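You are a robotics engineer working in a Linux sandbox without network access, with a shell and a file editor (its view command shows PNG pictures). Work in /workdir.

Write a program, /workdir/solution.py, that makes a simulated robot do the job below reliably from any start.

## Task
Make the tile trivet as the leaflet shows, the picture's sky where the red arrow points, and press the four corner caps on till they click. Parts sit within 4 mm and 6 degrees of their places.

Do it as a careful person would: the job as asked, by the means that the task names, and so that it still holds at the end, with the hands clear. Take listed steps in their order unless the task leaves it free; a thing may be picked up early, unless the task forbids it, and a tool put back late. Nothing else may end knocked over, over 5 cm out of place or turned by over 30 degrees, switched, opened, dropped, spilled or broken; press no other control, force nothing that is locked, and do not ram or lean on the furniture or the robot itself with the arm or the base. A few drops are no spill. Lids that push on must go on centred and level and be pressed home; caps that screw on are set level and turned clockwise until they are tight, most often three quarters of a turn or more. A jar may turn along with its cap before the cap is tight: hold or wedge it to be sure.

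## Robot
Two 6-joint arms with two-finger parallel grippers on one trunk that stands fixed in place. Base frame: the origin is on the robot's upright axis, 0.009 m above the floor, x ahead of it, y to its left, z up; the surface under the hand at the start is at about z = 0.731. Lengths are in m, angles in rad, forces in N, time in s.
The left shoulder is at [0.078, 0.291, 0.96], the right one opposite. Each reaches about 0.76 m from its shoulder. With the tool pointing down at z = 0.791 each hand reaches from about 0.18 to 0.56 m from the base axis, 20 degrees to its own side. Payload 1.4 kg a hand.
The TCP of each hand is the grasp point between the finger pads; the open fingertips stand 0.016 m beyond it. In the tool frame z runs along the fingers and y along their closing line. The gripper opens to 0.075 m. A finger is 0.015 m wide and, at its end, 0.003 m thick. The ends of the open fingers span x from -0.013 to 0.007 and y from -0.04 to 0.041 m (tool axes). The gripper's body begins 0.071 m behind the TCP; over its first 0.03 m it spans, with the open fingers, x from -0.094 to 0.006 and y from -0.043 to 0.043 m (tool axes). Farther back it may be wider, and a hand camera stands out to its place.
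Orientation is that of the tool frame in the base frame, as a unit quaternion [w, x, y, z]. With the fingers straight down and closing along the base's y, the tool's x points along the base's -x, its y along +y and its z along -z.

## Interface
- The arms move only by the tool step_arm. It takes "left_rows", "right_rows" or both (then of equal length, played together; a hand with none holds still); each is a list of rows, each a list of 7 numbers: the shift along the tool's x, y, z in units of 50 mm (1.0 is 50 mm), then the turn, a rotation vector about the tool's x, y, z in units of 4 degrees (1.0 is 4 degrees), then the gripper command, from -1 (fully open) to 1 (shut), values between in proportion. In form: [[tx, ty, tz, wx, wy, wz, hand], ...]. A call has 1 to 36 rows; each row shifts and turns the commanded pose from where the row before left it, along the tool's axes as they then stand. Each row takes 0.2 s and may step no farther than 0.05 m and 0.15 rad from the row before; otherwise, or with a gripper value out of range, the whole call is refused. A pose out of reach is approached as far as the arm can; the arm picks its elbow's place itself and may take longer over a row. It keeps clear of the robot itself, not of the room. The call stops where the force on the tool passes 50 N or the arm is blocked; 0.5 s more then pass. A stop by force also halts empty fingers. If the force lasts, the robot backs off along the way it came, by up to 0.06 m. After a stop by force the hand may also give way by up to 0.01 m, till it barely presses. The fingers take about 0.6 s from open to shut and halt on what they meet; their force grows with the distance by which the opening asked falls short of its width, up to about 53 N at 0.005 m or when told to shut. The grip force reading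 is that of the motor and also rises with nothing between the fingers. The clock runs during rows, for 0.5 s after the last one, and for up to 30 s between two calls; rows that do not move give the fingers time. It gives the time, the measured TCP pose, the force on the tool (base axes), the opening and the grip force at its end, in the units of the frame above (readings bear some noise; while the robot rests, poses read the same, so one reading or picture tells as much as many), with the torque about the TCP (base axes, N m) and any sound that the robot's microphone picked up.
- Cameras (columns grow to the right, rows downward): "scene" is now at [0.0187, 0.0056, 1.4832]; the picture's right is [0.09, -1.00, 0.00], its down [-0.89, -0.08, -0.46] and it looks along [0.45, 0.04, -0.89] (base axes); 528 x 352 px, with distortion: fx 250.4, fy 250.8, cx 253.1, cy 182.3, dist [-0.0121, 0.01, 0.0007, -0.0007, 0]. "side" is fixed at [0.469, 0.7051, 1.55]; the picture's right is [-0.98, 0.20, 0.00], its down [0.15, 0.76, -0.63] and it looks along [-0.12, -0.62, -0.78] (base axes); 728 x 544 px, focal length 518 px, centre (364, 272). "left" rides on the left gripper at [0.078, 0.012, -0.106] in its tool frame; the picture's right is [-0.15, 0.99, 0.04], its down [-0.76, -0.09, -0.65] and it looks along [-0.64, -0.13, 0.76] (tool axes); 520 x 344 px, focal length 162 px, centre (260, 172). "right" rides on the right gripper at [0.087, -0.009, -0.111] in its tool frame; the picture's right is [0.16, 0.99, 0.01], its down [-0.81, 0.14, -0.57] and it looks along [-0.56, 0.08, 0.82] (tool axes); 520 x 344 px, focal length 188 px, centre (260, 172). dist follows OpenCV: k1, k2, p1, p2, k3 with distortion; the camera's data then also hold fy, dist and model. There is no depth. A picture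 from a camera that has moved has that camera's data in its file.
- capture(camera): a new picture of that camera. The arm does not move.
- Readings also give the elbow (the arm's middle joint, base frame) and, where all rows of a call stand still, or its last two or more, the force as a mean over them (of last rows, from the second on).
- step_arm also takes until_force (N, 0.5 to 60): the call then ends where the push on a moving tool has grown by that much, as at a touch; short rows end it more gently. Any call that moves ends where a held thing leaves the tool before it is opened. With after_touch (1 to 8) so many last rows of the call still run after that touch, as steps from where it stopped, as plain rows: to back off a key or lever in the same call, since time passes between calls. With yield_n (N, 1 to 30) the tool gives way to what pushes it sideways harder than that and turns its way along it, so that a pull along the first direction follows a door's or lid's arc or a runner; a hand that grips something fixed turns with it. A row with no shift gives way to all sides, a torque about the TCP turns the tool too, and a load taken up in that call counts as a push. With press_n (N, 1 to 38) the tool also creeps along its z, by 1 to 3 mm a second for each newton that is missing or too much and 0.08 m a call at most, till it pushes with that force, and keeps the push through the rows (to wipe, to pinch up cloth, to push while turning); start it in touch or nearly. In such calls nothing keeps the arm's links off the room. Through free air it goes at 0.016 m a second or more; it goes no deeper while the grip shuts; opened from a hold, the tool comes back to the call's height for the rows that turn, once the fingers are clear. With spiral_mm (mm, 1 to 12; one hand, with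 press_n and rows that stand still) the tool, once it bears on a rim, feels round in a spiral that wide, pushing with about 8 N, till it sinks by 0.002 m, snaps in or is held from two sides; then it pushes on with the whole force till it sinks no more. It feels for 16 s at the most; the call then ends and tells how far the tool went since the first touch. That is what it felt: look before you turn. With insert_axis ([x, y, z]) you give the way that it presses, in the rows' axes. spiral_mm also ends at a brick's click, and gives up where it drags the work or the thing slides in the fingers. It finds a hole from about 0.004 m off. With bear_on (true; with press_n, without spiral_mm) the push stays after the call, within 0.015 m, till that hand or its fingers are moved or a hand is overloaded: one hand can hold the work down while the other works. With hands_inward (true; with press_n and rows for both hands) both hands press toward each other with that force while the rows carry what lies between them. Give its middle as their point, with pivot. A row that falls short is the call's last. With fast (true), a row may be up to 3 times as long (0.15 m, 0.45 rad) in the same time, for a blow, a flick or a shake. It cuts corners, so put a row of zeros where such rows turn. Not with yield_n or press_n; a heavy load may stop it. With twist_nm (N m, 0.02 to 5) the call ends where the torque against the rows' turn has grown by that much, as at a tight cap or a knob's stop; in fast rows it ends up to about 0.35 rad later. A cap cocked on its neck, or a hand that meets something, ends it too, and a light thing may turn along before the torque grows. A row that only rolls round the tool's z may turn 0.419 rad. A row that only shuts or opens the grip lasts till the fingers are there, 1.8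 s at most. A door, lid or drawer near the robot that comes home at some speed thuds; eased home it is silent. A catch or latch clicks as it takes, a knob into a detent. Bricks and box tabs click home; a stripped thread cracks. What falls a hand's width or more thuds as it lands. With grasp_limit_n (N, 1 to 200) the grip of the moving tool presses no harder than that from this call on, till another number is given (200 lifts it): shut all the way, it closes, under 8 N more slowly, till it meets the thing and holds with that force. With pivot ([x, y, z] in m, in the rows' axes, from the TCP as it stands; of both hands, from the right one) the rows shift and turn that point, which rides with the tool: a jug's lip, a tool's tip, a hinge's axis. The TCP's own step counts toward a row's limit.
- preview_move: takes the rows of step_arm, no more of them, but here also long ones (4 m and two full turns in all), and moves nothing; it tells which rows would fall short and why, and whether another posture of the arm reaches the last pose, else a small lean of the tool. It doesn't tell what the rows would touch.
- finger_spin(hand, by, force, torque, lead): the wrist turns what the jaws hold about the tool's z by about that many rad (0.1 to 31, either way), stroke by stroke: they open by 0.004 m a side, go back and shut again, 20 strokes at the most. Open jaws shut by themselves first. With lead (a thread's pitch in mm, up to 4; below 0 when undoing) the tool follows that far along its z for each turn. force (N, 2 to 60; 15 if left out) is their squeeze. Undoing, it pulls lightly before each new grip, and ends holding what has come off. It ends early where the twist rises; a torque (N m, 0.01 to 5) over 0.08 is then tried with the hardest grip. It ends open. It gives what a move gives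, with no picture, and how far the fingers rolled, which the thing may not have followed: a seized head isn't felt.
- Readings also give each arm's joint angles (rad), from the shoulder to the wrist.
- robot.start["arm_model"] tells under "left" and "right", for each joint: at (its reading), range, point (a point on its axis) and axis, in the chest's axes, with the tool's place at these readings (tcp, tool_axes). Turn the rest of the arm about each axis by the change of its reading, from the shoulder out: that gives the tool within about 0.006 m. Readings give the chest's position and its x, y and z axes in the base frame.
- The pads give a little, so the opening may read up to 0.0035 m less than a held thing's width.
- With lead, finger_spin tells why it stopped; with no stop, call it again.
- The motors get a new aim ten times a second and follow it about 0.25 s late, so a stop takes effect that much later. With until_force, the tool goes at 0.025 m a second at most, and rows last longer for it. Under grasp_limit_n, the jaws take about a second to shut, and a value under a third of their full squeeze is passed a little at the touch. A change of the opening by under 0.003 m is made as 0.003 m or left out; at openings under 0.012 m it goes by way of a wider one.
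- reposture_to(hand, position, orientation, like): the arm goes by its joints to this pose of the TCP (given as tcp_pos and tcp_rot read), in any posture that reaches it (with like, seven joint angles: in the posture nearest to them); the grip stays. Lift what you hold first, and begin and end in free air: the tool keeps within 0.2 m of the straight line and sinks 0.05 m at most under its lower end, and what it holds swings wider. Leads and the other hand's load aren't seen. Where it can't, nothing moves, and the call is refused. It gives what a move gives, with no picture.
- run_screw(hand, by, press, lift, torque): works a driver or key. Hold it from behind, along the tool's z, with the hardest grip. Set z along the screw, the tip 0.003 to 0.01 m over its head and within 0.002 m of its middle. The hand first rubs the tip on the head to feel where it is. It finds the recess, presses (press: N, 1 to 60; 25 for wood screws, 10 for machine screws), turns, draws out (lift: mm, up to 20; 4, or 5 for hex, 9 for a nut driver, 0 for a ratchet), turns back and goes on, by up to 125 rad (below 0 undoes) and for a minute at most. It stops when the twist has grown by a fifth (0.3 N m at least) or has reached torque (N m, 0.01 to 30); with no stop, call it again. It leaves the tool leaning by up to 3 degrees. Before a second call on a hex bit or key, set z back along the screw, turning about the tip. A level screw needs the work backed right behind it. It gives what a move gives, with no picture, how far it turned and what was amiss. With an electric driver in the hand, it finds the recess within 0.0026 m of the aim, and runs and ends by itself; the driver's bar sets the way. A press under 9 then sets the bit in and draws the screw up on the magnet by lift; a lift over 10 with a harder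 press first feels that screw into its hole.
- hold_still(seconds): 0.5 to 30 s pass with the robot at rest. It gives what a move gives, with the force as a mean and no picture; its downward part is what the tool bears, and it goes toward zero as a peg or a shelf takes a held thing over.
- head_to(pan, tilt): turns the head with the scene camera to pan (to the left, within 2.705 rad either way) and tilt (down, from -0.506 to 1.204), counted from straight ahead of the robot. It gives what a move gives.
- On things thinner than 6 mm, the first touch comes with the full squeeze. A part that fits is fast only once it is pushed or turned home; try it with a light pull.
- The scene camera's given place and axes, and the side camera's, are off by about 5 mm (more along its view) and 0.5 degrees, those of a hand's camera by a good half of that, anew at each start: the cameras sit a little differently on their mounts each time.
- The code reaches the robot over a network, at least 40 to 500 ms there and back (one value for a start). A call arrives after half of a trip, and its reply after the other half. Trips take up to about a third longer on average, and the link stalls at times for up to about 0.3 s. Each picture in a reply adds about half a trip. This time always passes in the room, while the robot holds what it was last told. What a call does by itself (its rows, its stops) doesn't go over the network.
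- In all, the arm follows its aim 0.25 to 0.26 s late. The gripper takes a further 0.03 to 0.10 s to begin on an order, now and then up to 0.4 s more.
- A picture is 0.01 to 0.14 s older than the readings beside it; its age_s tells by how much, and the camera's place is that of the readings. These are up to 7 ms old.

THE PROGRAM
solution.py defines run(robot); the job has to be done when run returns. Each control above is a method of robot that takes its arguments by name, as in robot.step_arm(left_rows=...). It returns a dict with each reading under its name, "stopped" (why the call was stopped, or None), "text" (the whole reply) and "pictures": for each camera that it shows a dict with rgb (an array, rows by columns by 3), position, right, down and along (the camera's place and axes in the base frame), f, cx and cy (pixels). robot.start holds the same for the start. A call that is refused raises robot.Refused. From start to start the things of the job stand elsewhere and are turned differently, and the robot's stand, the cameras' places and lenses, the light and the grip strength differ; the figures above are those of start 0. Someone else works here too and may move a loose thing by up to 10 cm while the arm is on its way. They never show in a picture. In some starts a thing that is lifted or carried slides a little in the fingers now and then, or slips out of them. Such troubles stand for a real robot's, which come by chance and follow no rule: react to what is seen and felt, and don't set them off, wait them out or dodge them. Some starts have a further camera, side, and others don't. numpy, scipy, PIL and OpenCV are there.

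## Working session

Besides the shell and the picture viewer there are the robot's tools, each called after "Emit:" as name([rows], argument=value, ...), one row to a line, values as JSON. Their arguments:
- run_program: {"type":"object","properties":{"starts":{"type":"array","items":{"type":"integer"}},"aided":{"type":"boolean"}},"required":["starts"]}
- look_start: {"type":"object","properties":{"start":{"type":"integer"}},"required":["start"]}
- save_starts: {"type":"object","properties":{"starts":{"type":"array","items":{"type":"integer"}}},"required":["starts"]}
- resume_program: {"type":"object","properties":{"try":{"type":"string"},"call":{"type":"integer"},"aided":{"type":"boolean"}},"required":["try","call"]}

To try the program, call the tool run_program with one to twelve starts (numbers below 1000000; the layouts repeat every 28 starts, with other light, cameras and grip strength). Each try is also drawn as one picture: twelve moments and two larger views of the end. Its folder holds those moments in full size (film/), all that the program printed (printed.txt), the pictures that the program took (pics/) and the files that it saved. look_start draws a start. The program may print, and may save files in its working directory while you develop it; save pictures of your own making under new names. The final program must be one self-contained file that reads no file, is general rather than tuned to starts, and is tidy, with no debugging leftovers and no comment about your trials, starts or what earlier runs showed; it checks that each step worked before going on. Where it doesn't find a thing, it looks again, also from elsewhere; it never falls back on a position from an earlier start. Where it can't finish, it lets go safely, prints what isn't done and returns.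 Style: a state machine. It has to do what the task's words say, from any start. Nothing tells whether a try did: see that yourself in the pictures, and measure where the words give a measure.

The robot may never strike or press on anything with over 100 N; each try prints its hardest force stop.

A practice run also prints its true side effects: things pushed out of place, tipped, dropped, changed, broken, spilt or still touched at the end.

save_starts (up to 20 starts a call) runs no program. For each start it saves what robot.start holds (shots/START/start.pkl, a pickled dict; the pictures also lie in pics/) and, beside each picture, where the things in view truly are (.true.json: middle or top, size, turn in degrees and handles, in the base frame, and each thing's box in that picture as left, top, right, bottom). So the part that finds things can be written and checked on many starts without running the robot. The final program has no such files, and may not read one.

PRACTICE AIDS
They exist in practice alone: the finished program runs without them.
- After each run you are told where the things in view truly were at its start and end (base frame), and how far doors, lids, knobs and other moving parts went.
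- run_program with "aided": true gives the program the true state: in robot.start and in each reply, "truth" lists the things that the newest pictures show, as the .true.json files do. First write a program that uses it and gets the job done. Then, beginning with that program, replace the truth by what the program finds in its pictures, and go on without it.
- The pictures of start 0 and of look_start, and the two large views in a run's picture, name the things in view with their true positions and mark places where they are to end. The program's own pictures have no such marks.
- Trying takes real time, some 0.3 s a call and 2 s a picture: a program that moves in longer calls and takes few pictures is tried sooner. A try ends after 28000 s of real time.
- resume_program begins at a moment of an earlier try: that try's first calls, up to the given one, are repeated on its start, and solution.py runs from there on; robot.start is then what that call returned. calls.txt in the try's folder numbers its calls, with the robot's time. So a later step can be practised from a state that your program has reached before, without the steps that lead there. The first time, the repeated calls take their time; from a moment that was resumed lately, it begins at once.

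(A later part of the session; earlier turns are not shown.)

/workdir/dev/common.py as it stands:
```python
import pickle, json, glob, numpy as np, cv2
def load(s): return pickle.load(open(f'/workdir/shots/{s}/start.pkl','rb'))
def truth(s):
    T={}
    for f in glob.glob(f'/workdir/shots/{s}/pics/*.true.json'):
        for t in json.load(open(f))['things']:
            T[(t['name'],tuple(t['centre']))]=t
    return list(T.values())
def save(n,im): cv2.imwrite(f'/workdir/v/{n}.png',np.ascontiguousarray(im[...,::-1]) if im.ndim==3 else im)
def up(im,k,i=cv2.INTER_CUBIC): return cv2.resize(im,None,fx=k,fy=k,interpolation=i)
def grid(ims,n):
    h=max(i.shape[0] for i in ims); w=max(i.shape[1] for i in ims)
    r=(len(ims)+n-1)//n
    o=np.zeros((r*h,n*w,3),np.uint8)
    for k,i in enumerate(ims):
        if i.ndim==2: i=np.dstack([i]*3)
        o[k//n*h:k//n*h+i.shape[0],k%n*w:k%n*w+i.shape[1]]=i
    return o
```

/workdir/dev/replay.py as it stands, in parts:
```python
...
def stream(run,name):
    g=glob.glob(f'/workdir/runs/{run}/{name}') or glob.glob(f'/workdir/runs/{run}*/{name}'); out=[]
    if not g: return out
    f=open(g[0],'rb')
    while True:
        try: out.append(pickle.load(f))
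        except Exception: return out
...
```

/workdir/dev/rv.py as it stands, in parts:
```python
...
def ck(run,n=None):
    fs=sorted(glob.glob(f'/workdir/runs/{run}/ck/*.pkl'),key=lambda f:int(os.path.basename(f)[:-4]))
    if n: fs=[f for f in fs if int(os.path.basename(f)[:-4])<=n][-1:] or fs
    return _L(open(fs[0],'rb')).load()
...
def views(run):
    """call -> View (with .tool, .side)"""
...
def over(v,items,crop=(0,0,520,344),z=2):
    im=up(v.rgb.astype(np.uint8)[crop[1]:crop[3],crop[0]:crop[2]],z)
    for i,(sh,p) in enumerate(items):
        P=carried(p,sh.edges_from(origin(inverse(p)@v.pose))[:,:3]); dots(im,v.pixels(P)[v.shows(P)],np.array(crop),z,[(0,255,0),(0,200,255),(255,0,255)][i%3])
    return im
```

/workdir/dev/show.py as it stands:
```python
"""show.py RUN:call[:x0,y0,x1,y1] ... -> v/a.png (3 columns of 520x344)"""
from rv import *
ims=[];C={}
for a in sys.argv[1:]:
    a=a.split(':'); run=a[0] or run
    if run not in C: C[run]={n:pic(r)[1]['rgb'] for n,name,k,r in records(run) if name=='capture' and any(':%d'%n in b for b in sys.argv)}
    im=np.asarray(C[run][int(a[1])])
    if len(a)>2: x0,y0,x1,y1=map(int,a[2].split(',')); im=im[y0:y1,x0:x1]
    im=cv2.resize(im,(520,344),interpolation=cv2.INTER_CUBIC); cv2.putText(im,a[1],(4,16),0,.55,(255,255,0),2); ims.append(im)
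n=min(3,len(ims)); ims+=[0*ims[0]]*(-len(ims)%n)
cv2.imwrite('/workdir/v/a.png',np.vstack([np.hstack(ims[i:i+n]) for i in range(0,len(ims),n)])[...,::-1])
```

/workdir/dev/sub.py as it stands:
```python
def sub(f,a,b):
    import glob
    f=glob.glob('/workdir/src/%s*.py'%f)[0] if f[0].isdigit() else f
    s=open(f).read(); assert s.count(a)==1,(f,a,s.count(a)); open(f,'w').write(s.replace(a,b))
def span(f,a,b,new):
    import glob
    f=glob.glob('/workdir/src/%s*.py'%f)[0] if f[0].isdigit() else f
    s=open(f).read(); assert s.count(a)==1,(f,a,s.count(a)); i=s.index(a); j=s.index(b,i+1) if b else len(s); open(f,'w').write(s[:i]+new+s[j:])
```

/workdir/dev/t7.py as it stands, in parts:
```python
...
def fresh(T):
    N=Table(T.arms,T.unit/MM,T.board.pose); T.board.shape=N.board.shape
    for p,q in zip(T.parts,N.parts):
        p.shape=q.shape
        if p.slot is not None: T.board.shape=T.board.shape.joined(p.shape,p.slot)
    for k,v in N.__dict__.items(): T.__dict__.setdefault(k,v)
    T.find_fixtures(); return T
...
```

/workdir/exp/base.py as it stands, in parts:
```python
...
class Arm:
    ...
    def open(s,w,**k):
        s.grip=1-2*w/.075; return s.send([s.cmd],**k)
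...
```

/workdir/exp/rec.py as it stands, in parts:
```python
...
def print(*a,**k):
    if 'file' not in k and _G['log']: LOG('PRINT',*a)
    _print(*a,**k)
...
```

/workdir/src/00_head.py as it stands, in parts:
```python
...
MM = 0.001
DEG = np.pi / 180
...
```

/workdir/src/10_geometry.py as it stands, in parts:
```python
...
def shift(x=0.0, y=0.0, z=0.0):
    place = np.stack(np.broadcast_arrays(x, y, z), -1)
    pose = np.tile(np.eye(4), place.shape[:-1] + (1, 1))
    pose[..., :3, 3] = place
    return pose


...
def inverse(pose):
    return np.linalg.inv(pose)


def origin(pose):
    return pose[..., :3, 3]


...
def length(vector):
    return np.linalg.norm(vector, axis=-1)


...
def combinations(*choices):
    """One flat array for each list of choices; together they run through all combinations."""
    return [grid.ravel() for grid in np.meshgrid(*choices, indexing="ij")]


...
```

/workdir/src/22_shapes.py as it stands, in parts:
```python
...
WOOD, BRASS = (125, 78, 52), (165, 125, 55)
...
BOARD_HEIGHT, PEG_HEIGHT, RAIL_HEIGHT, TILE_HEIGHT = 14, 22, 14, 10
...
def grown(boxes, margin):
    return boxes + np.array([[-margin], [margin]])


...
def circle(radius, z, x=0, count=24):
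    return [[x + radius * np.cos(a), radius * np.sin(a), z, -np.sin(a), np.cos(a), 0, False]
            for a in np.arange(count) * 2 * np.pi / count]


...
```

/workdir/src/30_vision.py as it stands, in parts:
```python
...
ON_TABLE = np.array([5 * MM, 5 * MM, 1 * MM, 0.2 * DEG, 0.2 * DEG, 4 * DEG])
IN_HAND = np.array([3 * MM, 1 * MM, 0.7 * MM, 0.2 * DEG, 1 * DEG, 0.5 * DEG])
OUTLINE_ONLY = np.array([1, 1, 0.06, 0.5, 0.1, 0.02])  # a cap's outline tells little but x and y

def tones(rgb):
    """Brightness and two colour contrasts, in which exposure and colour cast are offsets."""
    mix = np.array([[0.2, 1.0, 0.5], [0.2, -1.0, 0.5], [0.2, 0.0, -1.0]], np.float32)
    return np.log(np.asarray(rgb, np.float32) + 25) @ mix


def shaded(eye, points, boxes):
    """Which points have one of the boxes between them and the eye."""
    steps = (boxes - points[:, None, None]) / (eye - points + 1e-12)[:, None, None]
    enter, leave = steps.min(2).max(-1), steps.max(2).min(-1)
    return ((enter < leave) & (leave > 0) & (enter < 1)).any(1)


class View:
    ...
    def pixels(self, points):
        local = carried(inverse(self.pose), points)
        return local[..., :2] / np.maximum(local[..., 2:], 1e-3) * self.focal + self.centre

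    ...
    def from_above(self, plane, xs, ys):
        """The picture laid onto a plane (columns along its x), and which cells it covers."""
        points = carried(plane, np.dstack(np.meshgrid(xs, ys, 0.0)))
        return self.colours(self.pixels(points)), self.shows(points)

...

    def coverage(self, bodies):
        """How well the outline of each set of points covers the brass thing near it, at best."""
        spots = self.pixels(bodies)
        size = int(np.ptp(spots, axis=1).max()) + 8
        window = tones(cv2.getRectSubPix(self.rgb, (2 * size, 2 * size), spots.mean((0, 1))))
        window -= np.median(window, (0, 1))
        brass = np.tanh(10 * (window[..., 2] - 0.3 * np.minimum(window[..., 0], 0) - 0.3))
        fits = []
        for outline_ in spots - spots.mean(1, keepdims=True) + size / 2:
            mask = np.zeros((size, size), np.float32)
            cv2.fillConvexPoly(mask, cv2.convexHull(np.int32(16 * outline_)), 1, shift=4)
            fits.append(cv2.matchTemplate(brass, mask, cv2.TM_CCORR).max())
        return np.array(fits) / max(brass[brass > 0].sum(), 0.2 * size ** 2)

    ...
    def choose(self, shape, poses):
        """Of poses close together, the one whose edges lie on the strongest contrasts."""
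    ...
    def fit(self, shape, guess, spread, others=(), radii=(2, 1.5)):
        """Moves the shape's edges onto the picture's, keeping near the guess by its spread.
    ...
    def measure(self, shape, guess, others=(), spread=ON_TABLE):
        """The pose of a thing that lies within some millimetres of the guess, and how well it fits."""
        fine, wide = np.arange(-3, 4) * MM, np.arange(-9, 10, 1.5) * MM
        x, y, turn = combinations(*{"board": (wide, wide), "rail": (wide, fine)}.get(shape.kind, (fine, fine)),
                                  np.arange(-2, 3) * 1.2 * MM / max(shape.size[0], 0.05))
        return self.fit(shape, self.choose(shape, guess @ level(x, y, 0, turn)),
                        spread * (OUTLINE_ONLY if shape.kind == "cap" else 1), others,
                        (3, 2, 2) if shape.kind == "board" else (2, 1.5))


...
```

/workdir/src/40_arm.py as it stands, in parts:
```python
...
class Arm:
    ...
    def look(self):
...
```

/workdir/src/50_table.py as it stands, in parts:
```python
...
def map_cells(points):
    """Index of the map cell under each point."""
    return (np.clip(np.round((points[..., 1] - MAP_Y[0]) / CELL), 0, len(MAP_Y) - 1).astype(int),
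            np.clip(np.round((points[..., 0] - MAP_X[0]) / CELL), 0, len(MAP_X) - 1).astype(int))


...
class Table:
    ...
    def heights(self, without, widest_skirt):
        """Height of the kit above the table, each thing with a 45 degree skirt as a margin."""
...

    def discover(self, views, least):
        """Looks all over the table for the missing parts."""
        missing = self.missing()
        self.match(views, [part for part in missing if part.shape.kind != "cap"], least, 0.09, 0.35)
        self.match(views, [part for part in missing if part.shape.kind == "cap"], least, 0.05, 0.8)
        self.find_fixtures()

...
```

View /workdir/v/a.png

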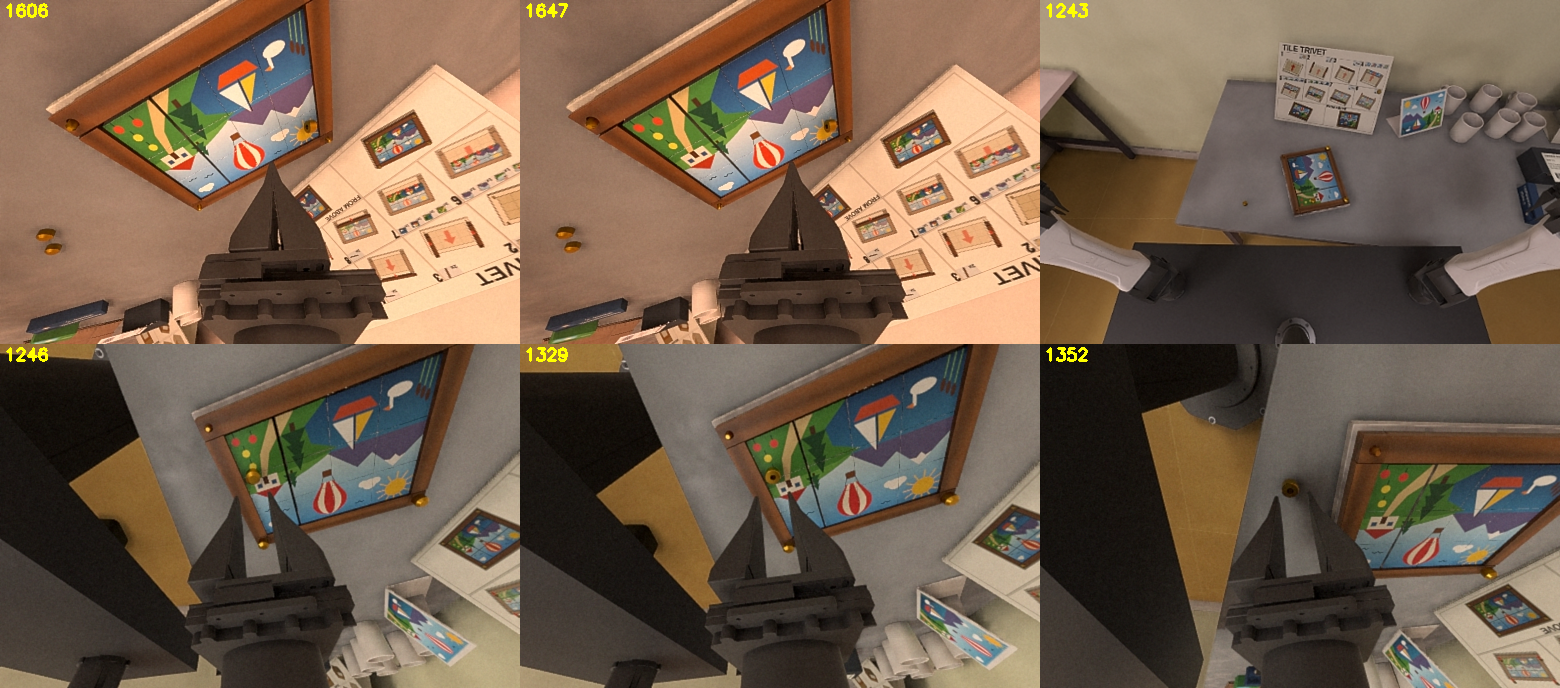

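```bash
cd /workdir/dev && cat > t15.py <<'EOF'
from t7 import *
import pickle
S=[]
for run,calls in ('025_start18',(1573,1606,1647)),('026_start40',(1210,1243,1246,1326,1329,1331,1352)):
    V=views(run)
    for c in calls:
        J=ck(run,c); T=fresh(J['table']); v=V[c]
        b,share=v.measure(T.board.shape,T.board.pose)
        S.append((c,v,T.board.shape,b)); print(c,v.side,round(share,2))
pickle.dump(S,open('s15.pkl','wb'))
EOF
python t15.py; cat > t16.py <<'EOF'
from t7 import *
S=pickle.load(open('s15.pkl','rb')); ims=[]
for c,v,sh,b in S:
    rows,cols=sh.look.shape[:2]
    xs,ys=(np.arange(cols)-sh.middle[0])*sh.unit,(np.arange(rows)-sh.middle[1])*sh.unit
    rgb,seen=v.from_above(b@shift(z=11*sh.unit),xs,ys)
    pic_,exp=tones(cv2.GaussianBlur(rgb,(0,0),1)),tones(cv2.GaussianBlur(sh.look,(0,0),1.5))
    pic_-=np.median((pic_-exp)[seen],0)
    w=np.array([0.5,2,1])
    unexplained=np.min([length((pic_-np.roll(exp,(i,j),(0,1)))*w) for i in(-2,0,2) for j in (-2,0,2)],0)
    m=np.tanh(5*(unexplained-length((pic_-tones(BRASS))*w)))*seen
    s=cv2.GaussianBlur(m,(0,0),4.5)
    r,k=np.unravel_index(s.argmax(),s.shape); s2=s.copy(); cv2.circle(s2,(k,r),20,-1,-1)
    print(c,round(s.max(),2),round(s2.max(),2),xs[k]/MM,ys[r]/MM,pic_[r-3:r+4,k-3:k+4].mean((0,1)),tones(BRASS))
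    im=np.vstack([rgb,np.dstack([128+127*m]*3)]).astype(np.uint8); cv2.circle(im,(k,r),12,(0,255,0)); ims.append(im)
cv2.imwrite('/workdir/v/a.png',np.vstack([np.hstack(ims[:5]),np.hstack(ims[5:])])[...,::-1])
EOF
python t16.py
```

```text
1573 scene 0.76
1606 left 0.78
1647 left 0.77
1210 left 0.98
1243 scene 0.61
1246 left 0.78
1326 scene 0.61
1329 left 0.75
1331 left 0.77
1352 left 0.77
1573 0.25 0.23 -35.02855810953699 -56.58459386925207 [2.91 0.43 0.65] [2.93 0.24 0.75]
1606 0.17 0.14 -119.09709757242578 97.5410618127107 [2.66 0.25 0.81] [2.93 0.24 0.75]
1647 0.06 0.0 119.09709757242578 95.3854582367392 [2.64 0.3  0.83] [2.93 0.24 0.75]
1210 0.72 0.56 85.94528845998367 -20.135753296339033 [3.22 0.08 0.92] [2.93 0.24 0.75]
1243 0.62 0.6 -76.12296977884269 54.5138686803325 [3.05 0.14 0.95] [2.93 0.24 0.75]
1246 0.73 0.71 84.96305659186957 -20.135753296339033 [2.88 0.23 1.13] [2.93 0.24 0.75]
1326 0.62 0.47 -76.12296977884269 54.5138686803325 [3.05 0.15 0.95] [2.93 0.24 0.75]
1329 0.73 0.72 -115.41224450340664 94.78537527301056 [3.   0.23 1.09] [2.93 0.24 0.75]
1331 0.8 0.66 -117.37670823963485 96.74983900923877 [3.04 0.2  1.05] [2.93 0.24 0.75]
1352 0.88 0.39 -130.14572252511815 98.71430274546695 [nan nan nan] [2.93 0.24 0.75]/workdir/dev/t16.py:14: RuntimeWarning: Mean of empty slice.
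  print(c,round(s.max(),2),round(s2.max(),2),xs[k]/MM,ys[r]/MM,pic_[r-3:r+4,k-3:k+4].mean((0,1)),tones(BRASS))
numpy/_core/_methods.py:136: RuntimeWarning: invalid value encountered in divide
  ret = um.true_divide(
```

View /workdir/v/a.png

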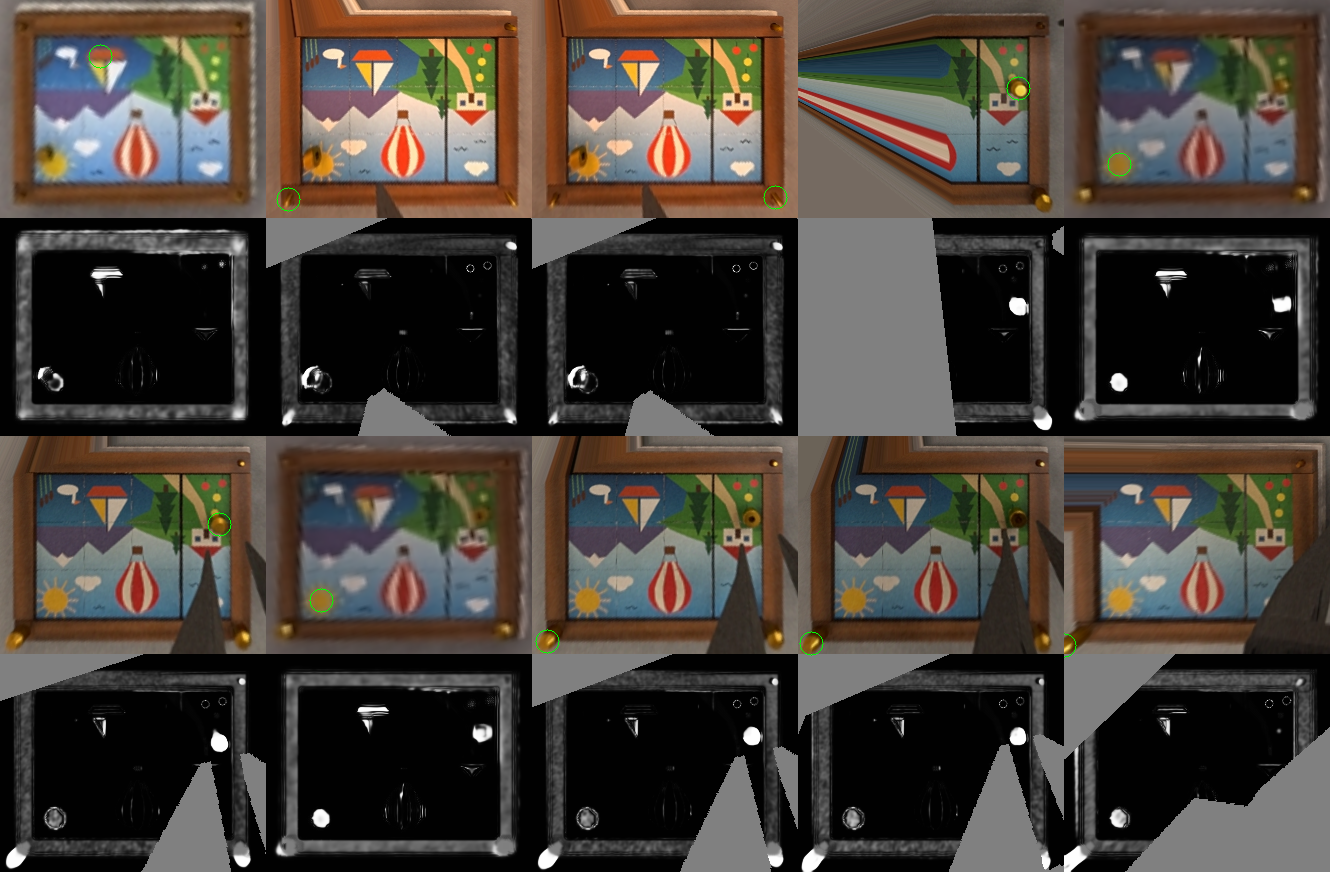

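```bash
cd /workdir && for d in runs/01[5-9]* runs/02*; do [ -f $d/log.txt ] && awk -v d=$(basename $d) '/ pick$/{p=$1; seq=""} / (travel|align|peck|put_down|thread|lay_tile|touch_down|stir|press) ?/{seq=seq" "$2} /!!/&&!/snap/{seq=seq" ["$1" "$3" "$4" "$5" "$6" "$7" "$8" "$9" "$10"]"} /PRINT Setback/&&/slipped|left|shifted|missed/{print d,$1,"pick@"p,substr(seq,length(seq)>150?length(seq)-150:1),"=>",$4,$5,$6,$7,$8,$9,$10}' $d/log.txt; done | cut -c1-260
```

```text
017_start0 1022 pick@993  travel travel lay_tile align align put_down travel [1022 stopped in row 5 (left hand): the held] => stopped in row 5 (left hand): the
018_start13 99 pick@89  travel put_down travel [99 stopped in row 7 (right hand): the held] => stopped in row 7 (right hand): the
018_start13 569 pick@554  travel travel [569 stopped in row 5 (right hand): the held] => stopped in row 5 (right hand): the
018_start13 623 pick@613  travel travel [623 stopped in row 7 (right hand): the held] => stopped in row 7 (right hand): the
018_start13 891 pick@880  travel [891 stopped in row 3 (right hand): the held] => stopped in row 3 (right hand): the
023_start13 334 pick@323  travel [334 stopped in row 3 (right hand): the held] => stopped in row 3 (right hand): the
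023_start13 707 pick@696  travel travel [707 stopped in row 11 (right hand): the held] => stopped in row 11 (right hand): the
023_start13 749 pick@736  travel => the fingers missed the tile 4 of
023_start13 769 pick@756  travel => the fingers missed the tile 4 of
023_start13 790 pick@775  travel => the fingers missed the tile 4 of
023_start13 809 pick@796  travel => the fingers missed the tile 4 of
023_start13 826 pick@815  travel => the fingers missed the tile 4 of
023_start13 848 pick@832  travel => the fingers missed the tile 4 of
023_start13 869 pick@854  travel => the fingers missed the tile 4 of
023_start13 891 pick@875  travel => the fingers missed the tile 4 of
023_start13 909 pick@897  travel => the fingers missed the tile 4 of
023_start13 926 pick@915  travel => the fingers missed the tile 4 of
023_start22 861 pick@844  travel travel [861 stopped in row 4 (left hand): the held] => stopped in row 4 (left hand): the
023_start3 1136 pick@1114  travel put_down travel touch_down [1136 stopped in row 1 (left hand): the force] => stopped in row 1 (left hand): the
023_start3 1192 pick@1177  travel => the fingers missed the long rail 
023_start3 1206 pick@1197  travel => the fingers missed the long rail 
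023_start3 1222 pick@1211  travel => the fingers missed the long rail 
023_start3 1236 pick@1227  travel => the fingers missed the long rail 
023_start3 1250 pick@1241  travel => the fingers missed the long rail 
023_start3 1269 pick@1255  travel => the fingers missed the long rail 
023_start3 1284 pick@1274  travel => the fingers missed the long rail 
023_start3 1300 pick@1289  travel => the fingers missed the long rail 
025_start13 666 pick@651  travel put_down travel [666 stopped in row 4 (left hand): the held] => stopped in row 4 (left hand): the
025_start18 1676 pick@1667  travel => the fingers missed the cap  
025_start18 1714 pick@1699  travel => the fingers missed the cap  
026_start40 1041 pick@1027  travel travel press_cap peck align => the cap has shifted in the fingers
026_start40 1123 pick@1106  travel travel press_cap peck align => the cap has shifted in the fingers
026_start53 201 pick@191  travel travel [201 stopped in row 5 (left hand): the held] => stopped in row 5 (left hand): the
026_start53 729 pick@715  travel [729 stopped in row 3 (left hand): the held] => stopped in row 3 (left hand): the
026_start55 1248 pick@1232  travel => the fingers missed the cap  
026_start55 1271 pick@1253  travel => the fingers missed the cap  
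026_start57 178 pick@157  travel travel thread align [178 stopped in row 5 (left hand): the held] => stopped in row 5 (left hand): the
026_start57 219 pick@209  travel travel [219 stopped in row 5 (left hand): the held] => stopped in row 5 (left hand): the
026_start57 857 pick@842  travel travel [857 stopped in row 14 (left hand): the held] => stopped in row 14 (left hand): the
```

```bash
cd /workdir && ./lg 026_start55 1225 1300 'STATE|grip|PRINT|fit cap|search|FOUND|travel' | head -60; ./lg 026_start55 1240 1248
```

```text
1228 grip 21.2 21.1 [-0.4 -0.5 -0.1]
1229 STATE survey cap t=1655 real=1652
1229 travel right [200 -560 976] [-1.1 0.3 1.6 1.3 0 0]
1232 STATE plan cap t=1660 real=1656
1232 STATE move_over cap t=1660 real=1657
1232 STATE move 5.96 left cap [634 107] 0 -> [540 120] -90 tilt -38.0
1232 travel left [628.5 107 799.3] [-0.3 1.1 0.9 0.5 0.2 0.3]
1235 search cap [-3 0 0] 0.63
1235 fit cap [1.2 0.2 0 0 0 0] 0.92
1237 search cap [6 1.5 0] 0.65
1237 fit cap [-2.3 -0.3 0 0 0 0] 0.98
1239 search cap [-9 0 0] 0.65
1239 fit cap [-0.9 -0.3 0 0 0 0] 0.63
1241 search cap [-1.5 0 0] 0.63
1241 fit cap [-0.4 -0.8 0 0 0 0] 0.62
1248 grip 0.0 0.0 [-0.4 0 -0.1]
1248 PRINT Setback: the fingers missed the cap
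1248 STATE recover cap t=1678 real=1669
1249 grip 6.0 5.9 [-0.2 0.3 -1.5]
1250 STATE survey cap t=1681 real=1671
1250 travel left [200 560 976] [1.1 0.3 1.5 1.4 0 0.1]
1253 STATE plan cap t=1686 real=1675
1253 STATE move_over cap t=1686 real=1676
1253 STATE move 6.69 left cap [648 104.2] -1 -> [540 140] 0 tilt -45.0
1253 travel left [643.2 108.4 798.6] [-0.2 1.1 1 0.4 -0.3 -0.3]
1256 search cap [-1.5 4.5 0] 0.58
1256 fit cap [2.1 -1.1 0 0 0 0] 0.94
1258 search cap [-9 9 0] 0.54
1258 fit cap [-0.8 0.7 0 0 0 0] 0.58
1260 search cap [-3 3 0] 0.55
1260 fit cap [0.3 -0.7 0 0 0 0] 0.6
1262 search cap [0 -1.5 0] 0.51
1262 fit cap [-0.6 0.8 0 0 0 0] 0.56
1264 search cap [-1.5 0 0] 0.52
1264 fit cap [-0.9 1.3 0 0 0 0] 0.71
1271 grip 0.0 0.0 [1.8 -0.7 -0.2]
1271 PRINT Setback: the fingers missed the cap
1271 STATE recover cap t=1706 real=1690
1272 grip 6.0 5.9 [-1.9 0.3 -0.9]
1273 STATE survey cap t=1708 real=1691
1273 travel left [200 560 976] [1.1 0.3 1.5 1.4 0 0.1]
1276 STATE plan cap t=1714 real=1695
1276 STATE move_over cap t=1714 real=1697
1276 STATE move 12.04 left cap [645.4 113.3] -1 -> [560 180] -90 tilt -38.0
1276 travel left [639.9 113.5 799.3] [-0.3 1.2 0.8 0.6 0.2 0.3]
1279 search cap [6 -6 0] 0.64
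1279 fit cap [-0.8 0.9 0 0 0 0] 0.5
1281 search cap [-1.5 -3 0] 0.62
1281 fit cap [0 0 0 0 0 0] 0.65
1284 grip 0.0 15.2 [0.7 -0.4 -0.1]
1286 fit cap [-0.7 -0.1 0 0 0 0] 0.62
1286 travel left [561.1 185.6 797.7] [-0.1 1.2 0.8 1.2 -0.7 -1.4]
1294 grip 21.2 21.1 [1 -0.1 0]
1296 STATE survey cap t=1741 real=1722
1296 travel left [200 560 976] [1.1 0.3 1.5 1.4 0 0.1]
1299 STATE plan cap t=1748 real=1727
1299 STATE build cap t=1748 real=1727
1299 STATE move 0.0 left cap [561.7 181.9] -90 -> [294.5 8.3] -112 tilt -0.0
1299 travel left [561.7 181.9 798.4] [-0.3 1.1 0.8 1.3 0 -2]
1240 go [-7.9 0.2 2.4] left [1.3 0.9 3.5] [-0.1 -0.5 0.2]
1241 search cap [-1.5 0 0] 0.63
1241 fit cap [-0.4 -0.8 0 0 0 0] 0.62
1242 go [0.4 1.4 -13.2] left [-5.1 0.5 -7.6] [-0.2 0.9 0.3]
1243 go [-5.1 0.5 -7.6] left [1.9 -2.3 4] [0.2 -0.4 0]
1244 go [1.9 -2.3 4] left [0.5 -1.4 1.4] [0.2 -0.5 0]
1245 go [0.5 -1.4 1.4] left [1.6 0.8 1.3] [-0.3 0.2 -0.2]
1246 go [1.6 0.8 1.3] left [-1.9 0.8 -2.3] [0.2 0.3 0]
1247 go [-1.9 0.8 -2.3] left [-0.5 1.1 -0.8] [-0.2 0.2 0.1]
1248 grip 0.0 0.0 [-0.4 0 -0.1]
1248 PRINT Setback: the fingers missed the cap
1248 STATE recover cap t=1678 real=1669
1248 let_go
```

```bash
cd /workdir/dev && python show.py 026_start55:1235:160,90,340,210 :1237:160,90,340,210 :1239:160,90,340,210 :1241:160,90,340,210 :1264:160,90,340,210 :1281:160,90,340,210; cd ..; ./lg 026_start55 1262 1285 'go|grip|fit'
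```

```text
1262 fit cap [-0.6 0.8 0 0 0 0] 0.56
1263 go [2.7 -3.1 -1.3] left [0.5 -0.4 -1.6] [-0.3 0 0.2]
1264 fit cap [-0.9 1.3 0 0 0 0] 0.71
1265 go [-0.1 -0.4 -18.3] left [-0.8 0.4 0.9] [0.2 -0.2 -0.4]
1266 go [-0.8 0.4 0.9] left [1.1 0.6 4.4] [0.1 -0.2 0.3]
1267 go [1.1 0.6 4.4] left [0.1 1.8 -0.9] [-0.2 0.4 -0.2]
1268 go [0.1 1.8 -0.9] left [-0.7 -1.3 -1.4] [0.2 0 0]
1269 go [-0.7 -1.3 -1.4] left [-1.1 -1.1 -1.8] [0.2 0 0.1]
1270 go [-1.1 -1.1 -1.8] left [-0.1 -0.6 -0.9] [-0.1 -0.1 -0.1]
1271 grip 0.0 0.0 [1.8 -0.7 -0.2]
1271 let_go
1272 grip 6.0 5.9 [-1.9 0.3 -0.9]
1273 go [0 0 25] left [-2.2 0.7 0.9] [0 0.2 -0.1]
1275 go [-0.9 3.2 0.4] left [1.9 -1 -2] [0.1 0.2 0.3]
1276 fit board [-0.5 -0.5 0 0 0 0.1] 0.72
1278 go [2.9 -0.9 0.3] left [0.8 0.4 -0.1] [-0.2 0.1 -0.1]
1279 fit cap [-0.8 0.9 0 0 0 0] 0.5
1280 go [9 -1.6 -28.4] left [-1.1 1 -1.6] [0.2 0.2 0]
1281 fit cap [0 0 0 0 0 0] 0.65
1282 go [-0.7 -0.9 -18.2] left [0.3 -1 -0.7] [0 -0.2 0.1]
1283 go [0.3 -1 -0.7] left [-0.1 -0.9 0.2] [0 -0.2 -0.1]
1284 grip 0.0 15.2 [0.7 -0.4 -0.1]
1285 go [0 0 20] left [2 0.2 7.1] [-0.1 -0.6 0]
```

View /workdir/v/a.png

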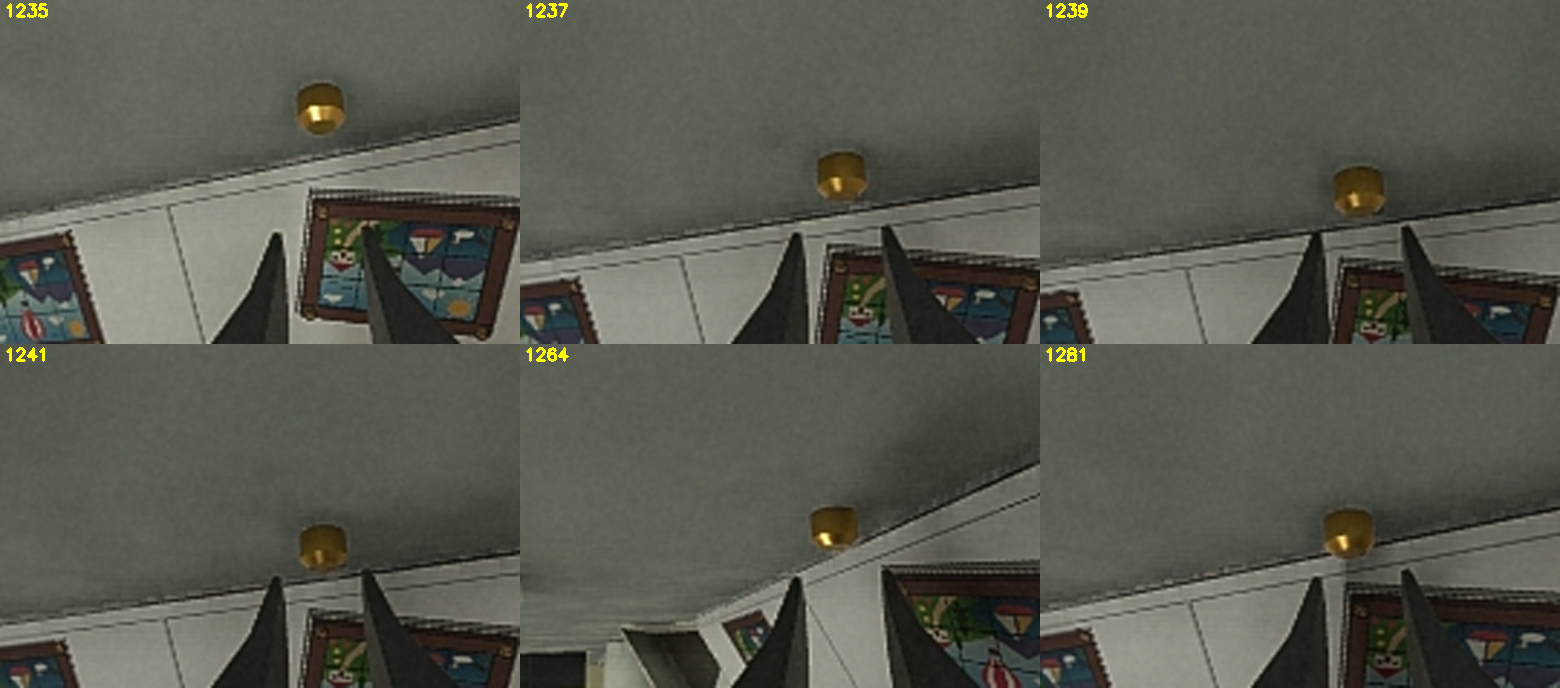

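```bash
cd /workdir/dev && cat > t17.py <<'EOF'
from t7 import *
run='026_start55'; V=views(run); ims=[]
J=ck(run,1232); T=fresh(J['table']); sh=T.parts[-1].shape
F={}
for r in stream(f'/workdir/runs/{run}/fits.pkl'):
    if r[1]=='cap': F[r[0]]=r
for c in 1235,1237,1239,1241,1256,1258,1260,1262,1264,1279,1281:
    v=V[c]; old=F[c][6]; wide=np.arange(-12,13,1.5)*MM
    p,s=v.fit(sh,v.choose(sh,old@shift(*combinations(wide,wide))),ON_TABLE*OUTLINE_ONLY)
    q,s2=v.fit(sh,p,ON_TABLE*[4,4,3,.5,.1,.02])
    print(c,origin(old)[:2]/MM,origin(p)[:2]/MM,round(s,2),origin(q)/MM,round(s2,2),'elev',np.arcsin((origin(v.pose)-origin(p))[2]/length(origin(v.pose)-origin(p)))/DEG)
    u=np.int32(v.pixels(origin(p)[None])[0]); ims.append(over(v,[(sh,old),(sh,p)],(u[0]-16,u[1]-12,u[0]+16,u[1]+22),8))
ims.append(0*ims[0])
cv2.imwrite('/workdir/v/a.png',np.vstack([np.hstack(ims[:6]),np.hstack(ims[6:])])[...,::-1])
EOF
python t17.py
```

```text
Traceback (most recent call last):
  File "/workdir/dev/t17.py", line 5, in <module>
    for r in stream(f'/workdir/runs/{run}/fits.pkl'):
             ~~~~~~^^^^^^^^^^^^^^^^^^^^^^^^^^^^^^^^^
TypeError: stream() missing 1 required positional argument: 'name'
```

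```bash
cd /workdir/dev && grep -n -A6 "def stream" replay.py; sed -i "s#stream(f'/workdir/runs/{run}/fits.pkl')#stream(run,'fits.pkl')#" t17.py; python t17.py 2>&1 | tail -12
```

```text
4:def stream(run,name):
5-    g=glob.glob(f'/workdir/runs/{run}/{name}') or glob.glob(f'/workdir/runs/{run}*/{name}'); out=[]
6-    if not g: return out
7-    f=open(g[0],'rb')
8-    while True:
9-        try: out.append(pickle.load(f))
10-        except Exception: return out
1235 [635.18 107.28] [635.19 107.28] 0.92 [637.   107.23 734.17] 0.92 elev 33.68380353040357
1237 [635.9  108.34] [635.85 108.29] 0.98 [636.88 108.3  734.87] 0.96 elev 25.747503173531506
1239 [627.99 107.5 ] [636.69 108.33] 0.9 [634.15 108.18 736.52] 0.92 elev 23.91047854402124
1241 [627.07 107.74] [636.32 108.05] 1.0 [635.45 108.05 735.7 ] 1.0 elev 22.951761392237255
1256 [651.56 104.48] [651.57 104.48] 0.94 [652.46 103.66 734.74] 0.96 elev 27.344415851994235
1258 [644.19 113.6 ] [651.69 106.02] 0.69 [653.84 103.74 734.21] 0.65 elev 18.43603207663421
1260 [643.74 116.  ] [652.19 105.78] 0.71 [651.08 106.98 735.89] 0.71 elev 17.135612235783963
1262 [645.83 113.09] [651.87 105.84] 0.79 [649.63 108.55 736.41] 0.73 elev 17.169064822612242
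1264 [645.4  113.35] [650.59 106.7 ] 0.79 [653.23 103.74 734.05] 0.77 elev 18.135002552394663
1279 [653.55 111.09] [658.92 105.96] 0.94 [656.92 106.23 736.58] 0.94 elev 31.243589304320015
1281 [653.9  109.07] [661.14 106.46] 0.83 [656.15 107.05 737.68] 0.98 elev 24.357929698970196
```

```bash
cd /workdir/dev && python - <<'EOF'
from sub import *
span('30',"        fine, wide = np.arange(-3, 4) * MM","        return self.fit(shape, self.choose",'''        along, across = {"board": (9, 9), "rail": (9, 3), "tile": (3, 3), "cap": (12, 12)}[shape.kind]
        x, y, turn = combinations(*(MM * np.arange(-n, n + 1, 1 if n < 9 else 1.5) for n in (along, across)),
                                  np.arange(-2, 3) * 1.2 * MM / max(shape.size[0], 0.05))
''')
EOF
cat > t16.py <<'EOF'
from t7 import *
S=pickle.load(open('s15.pkl','rb')); ims=[]
for c,v,sh,b in S:
    if v.side=='scene': continue
    rows,cols=sh.look.shape[:2]
    xs,ys=(np.arange(cols)-sh.middle[0])*sh.unit,(np.arange(rows)-sh.middle[1])*sh.unit
    points=np.dstack(np.meshgrid(xs,ys,11*sh.unit))
    rgb,seen=v.from_above(b@shift(z=11*sh.unit),xs,ys)
    tall=grown(sh.boxes[sh.boxes[:,1,2]>20*sh.unit],2*MM)
    seen&=~shaded(origin(inverse(b)@v.pose),points.reshape(-1,3),tall).reshape(seen.shape)
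    rgb=rgb*np.median(sh.look[seen]/(rgb[seen]+1),0)
    pic_,exp=(tones(cv2.GaussianBlur(i,(0,0),1.2)) for i in (rgb,sh.look))
    for i in pic_,exp: i[...,2]=i[...,2].clip(None,1.1)
    w=np.array([0.6,2,1]); brass=np.array([2.8,0.22,1.0])
    unexplained=np.min([length((pic_-np.roll(exp,(i,j),(0,1)))*w) for i in(-2,0,2) for j in (-2,0,2)],0)
    m=np.tanh(8*(unexplained-length((pic_-brass)*w)))*seen
    s=cv2.GaussianBlur(m,(0,0),4.5)
    r,k=np.unravel_index(s.argmax(),s.shape); s2=s.copy(); cv2.circle(s2,(k,r),20,-1,-1)
    print(c,round(s.max(),2),round(s2[seen].max(),2),xs[k]/MM,ys[r]/MM,pic_[r,k],pic_[163,57],exp[163,57],pic_[100,25],exp[100,25])
    im=np.vstack([rgb.clip(0,255),np.dstack([128+127*m]*3)]).astype(np.uint8); cv2.circle(im,(k,r),12,(0,255,0)); ims.append(im)
ims.append(0*im)
cv2.imwrite('/workdir/v/a.png',np.vstack([np.hstack(ims[:4]),np.hstack(ims[4:])])[...,::-1])
EOF
python t16.py
```

```text
1606 0.41 -0.41 -95.3854582367392 53.35118850529481 [2.75 0.27 1.1 ] [2.84 0.16 1.1 ] [2.94 0.23 1.1 ] [2.67 0.35 0.63] [2.8  0.38 0.48]
1647 0.4 -0.36 -95.3854582367392 53.35118850529481 [2.72 0.27 1.1 ] [2.84 0.16 1.1 ] [2.94 0.23 1.1 ] [2.66 0.34 0.66] [2.8  0.38 0.48]
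1210 0.75 -0.26 85.94528845998367 -20.135753296339033 [3.3  0.07 0.87] [3.1  0.02 0.06] [2.94 0.23 1.1 ] [3.23 0.26 0.24] [2.8  0.38 0.48]
1246 0.74 -0.12 84.96305659186957 -20.135753296339033 [2.81 0.25 1.1 ] [2.98 0.21 1.1 ] [2.94 0.23 1.1 ] [2.68 0.32 0.5 ] [2.8  0.38 0.48]
1329 0.75 -0.28 85.94528845998367 -26.029144505023627 [2.34 0.42 0.88] [2.99 0.21 1.1 ] [2.94 0.23 1.1 ] [2.71 0.31 0.48] [2.8  0.38 0.48]
1331 0.73 -0.24 84.96305659186957 -26.029144505023627 [2.25 0.48 0.7 ] [3.01 0.19 1.1 ] [2.94 0.23 1.1 ] [2.71 0.3  0.49] [2.8  0.38 0.48]
1352 0.0 -0.24 -130.14572252511815 -106.57215769037975 [ 2.98 -0.02  0.01] [3.07 0.18 1.1 ] [2.94 0.23 1.1 ] [2.83 0.25 0.39] [2.8  0.38 0.48]
```

```bash
cd /workdir/dev && python - <<'EOF'
from sub import *
sub('30','''    def coverage(self, bodies):''','''    def brass_on(self, shape, guess):
        """The spot where the board looks more like a cap than like itself, and how plainly so."""
        pose, _ = self.measure(shape, guess)
        xs, ys = (np.arange(-half, half + 1) * shape.unit for half in shape.middle)
        points = np.dstack(np.meshgrid(xs, ys, shape.face)).reshape(-1, 3)
        eye, pegs = origin(inverse(pose) @ self.pose), shape.boxes[shape.boxes[:, 1, 2] > 0.018]
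        rgb, seen = self.from_above(pose @ shift(z=shape.face), xs, ys)
        seen &= ~shaded(eye, points, grown(pegs, 2 * MM)).reshape(seen.shape)
        rgb *= np.median(shape.look[seen] / (rgb[seen] + 1), 0)
        picture, expected = (np.minimum(tones(cv2.GaussianBlur(image, (0, 0), 1.2)), [9, 9, 1.1]) * [0.6, 2, 1]
                             for image in (rgb, shape.look))
        unexpected = np.min([length(picture - np.roll(expected, slip, (0, 1)))
                             for slip in zip(*combinations([-2, 0, 2], [-2, 0, 2]))], 0)
        scores = cv2.GaussianBlur(np.tanh(8 * (unexpected - length(picture - BRASS_TONES))) * seen, (0, 0), 4.5)
        spot = points[scores.argmax()]
        return origin(pose @ shift(*spot + (eye - spot) * 5 * MM / (eye - spot)[2])), scores.max()

    def coverage(self, bodies):''')
sub('30','''OUTLINE_ONLY = np''','''BRASS_TONES = np.array([1.68, 0.44, 1.0])
OUTLINE_ONLY = np''')
sub('50','''    def discover(self, views, least):''','''    def cap_on_board(self, view):
        """The pose of a loose cap on the board, if a hand camera's picture shows one."""
        spot, score = view.brass_on(self.board.shape, self.board.pose)
        height = min(self.heights(self.caps(), 0)[map_cells(spot)], (BOARD_HEIGHT + RAIL_HEIGHT) * self.unit)
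        return shift(*spot[:2], self.height + height) if score > 0.15 else None

    def discover(self, views, least):''')
EOF
grep -n "solids(\|heights(\|relief(" ../src/*.py | cut -c1-150
```

```text
../src/50_table.py:80:    def solids(self, without=None):
../src/50_table.py:122:    def heights(self, without, widest_skirt):
../src/50_table.py:125:        for shape, pose in self.solids(without):
../src/50_table.py:135:    def relief(self, without=None):
../src/50_table.py:137:        return np.maximum(self.heights(without, 0.01), self.fixtures)
../src/50_table.py:141:        points, near, heights = part.shape.underside, [0, -0.01, 0.01], self.heights(part, 0)
../src/50_table.py:189:        height = min(self.heights(self.caps(), 0)[map_cells(spot)], (BOARD_HEIGHT + RAIL_HEIGHT) * self.unit)
../src/60_plan.py:74:    return cost + mistrust(table, hands) + effort(table, table.relief(part), arm, hands, opening_for(part.shape))
../src/60_plan.py:170:        later = (effort(table, table.relief(part), arm, raised(goals @ grasp, 5 * MM), opening_for(part.shape))
../src/60_plan.py:198:    heights, cells = table.heights(part, 0.01), map_cells(carried(moved, part.shape.underside))
../src/60_plan.py:206:    relief, moves = table.relief(part), []
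../src/70_skills.py:29:            ground = table.relief(arm.load)[map_cells(points[best])] + table.height
../src/70_skills.py:63:            pose, share = view.measure(shape, guess, self.table.solids(part))
../src/70_skills.py:159:        costs = np.array([effort(table, table.relief(), arm, raised(hands, -8 * MM), 0) for arm in self.arms])
../src/75_build.py:62:        cost = effort(self.table, self.table.relief(), arm, self.table.board.pose @ hands, 0) + (tilt / 0.2) ** 2
../src/80_job.py:217:            cost = (effort(table, table.relief(arm.load), arm, hands, arm.width + JAW_ROOM) + cramped
```

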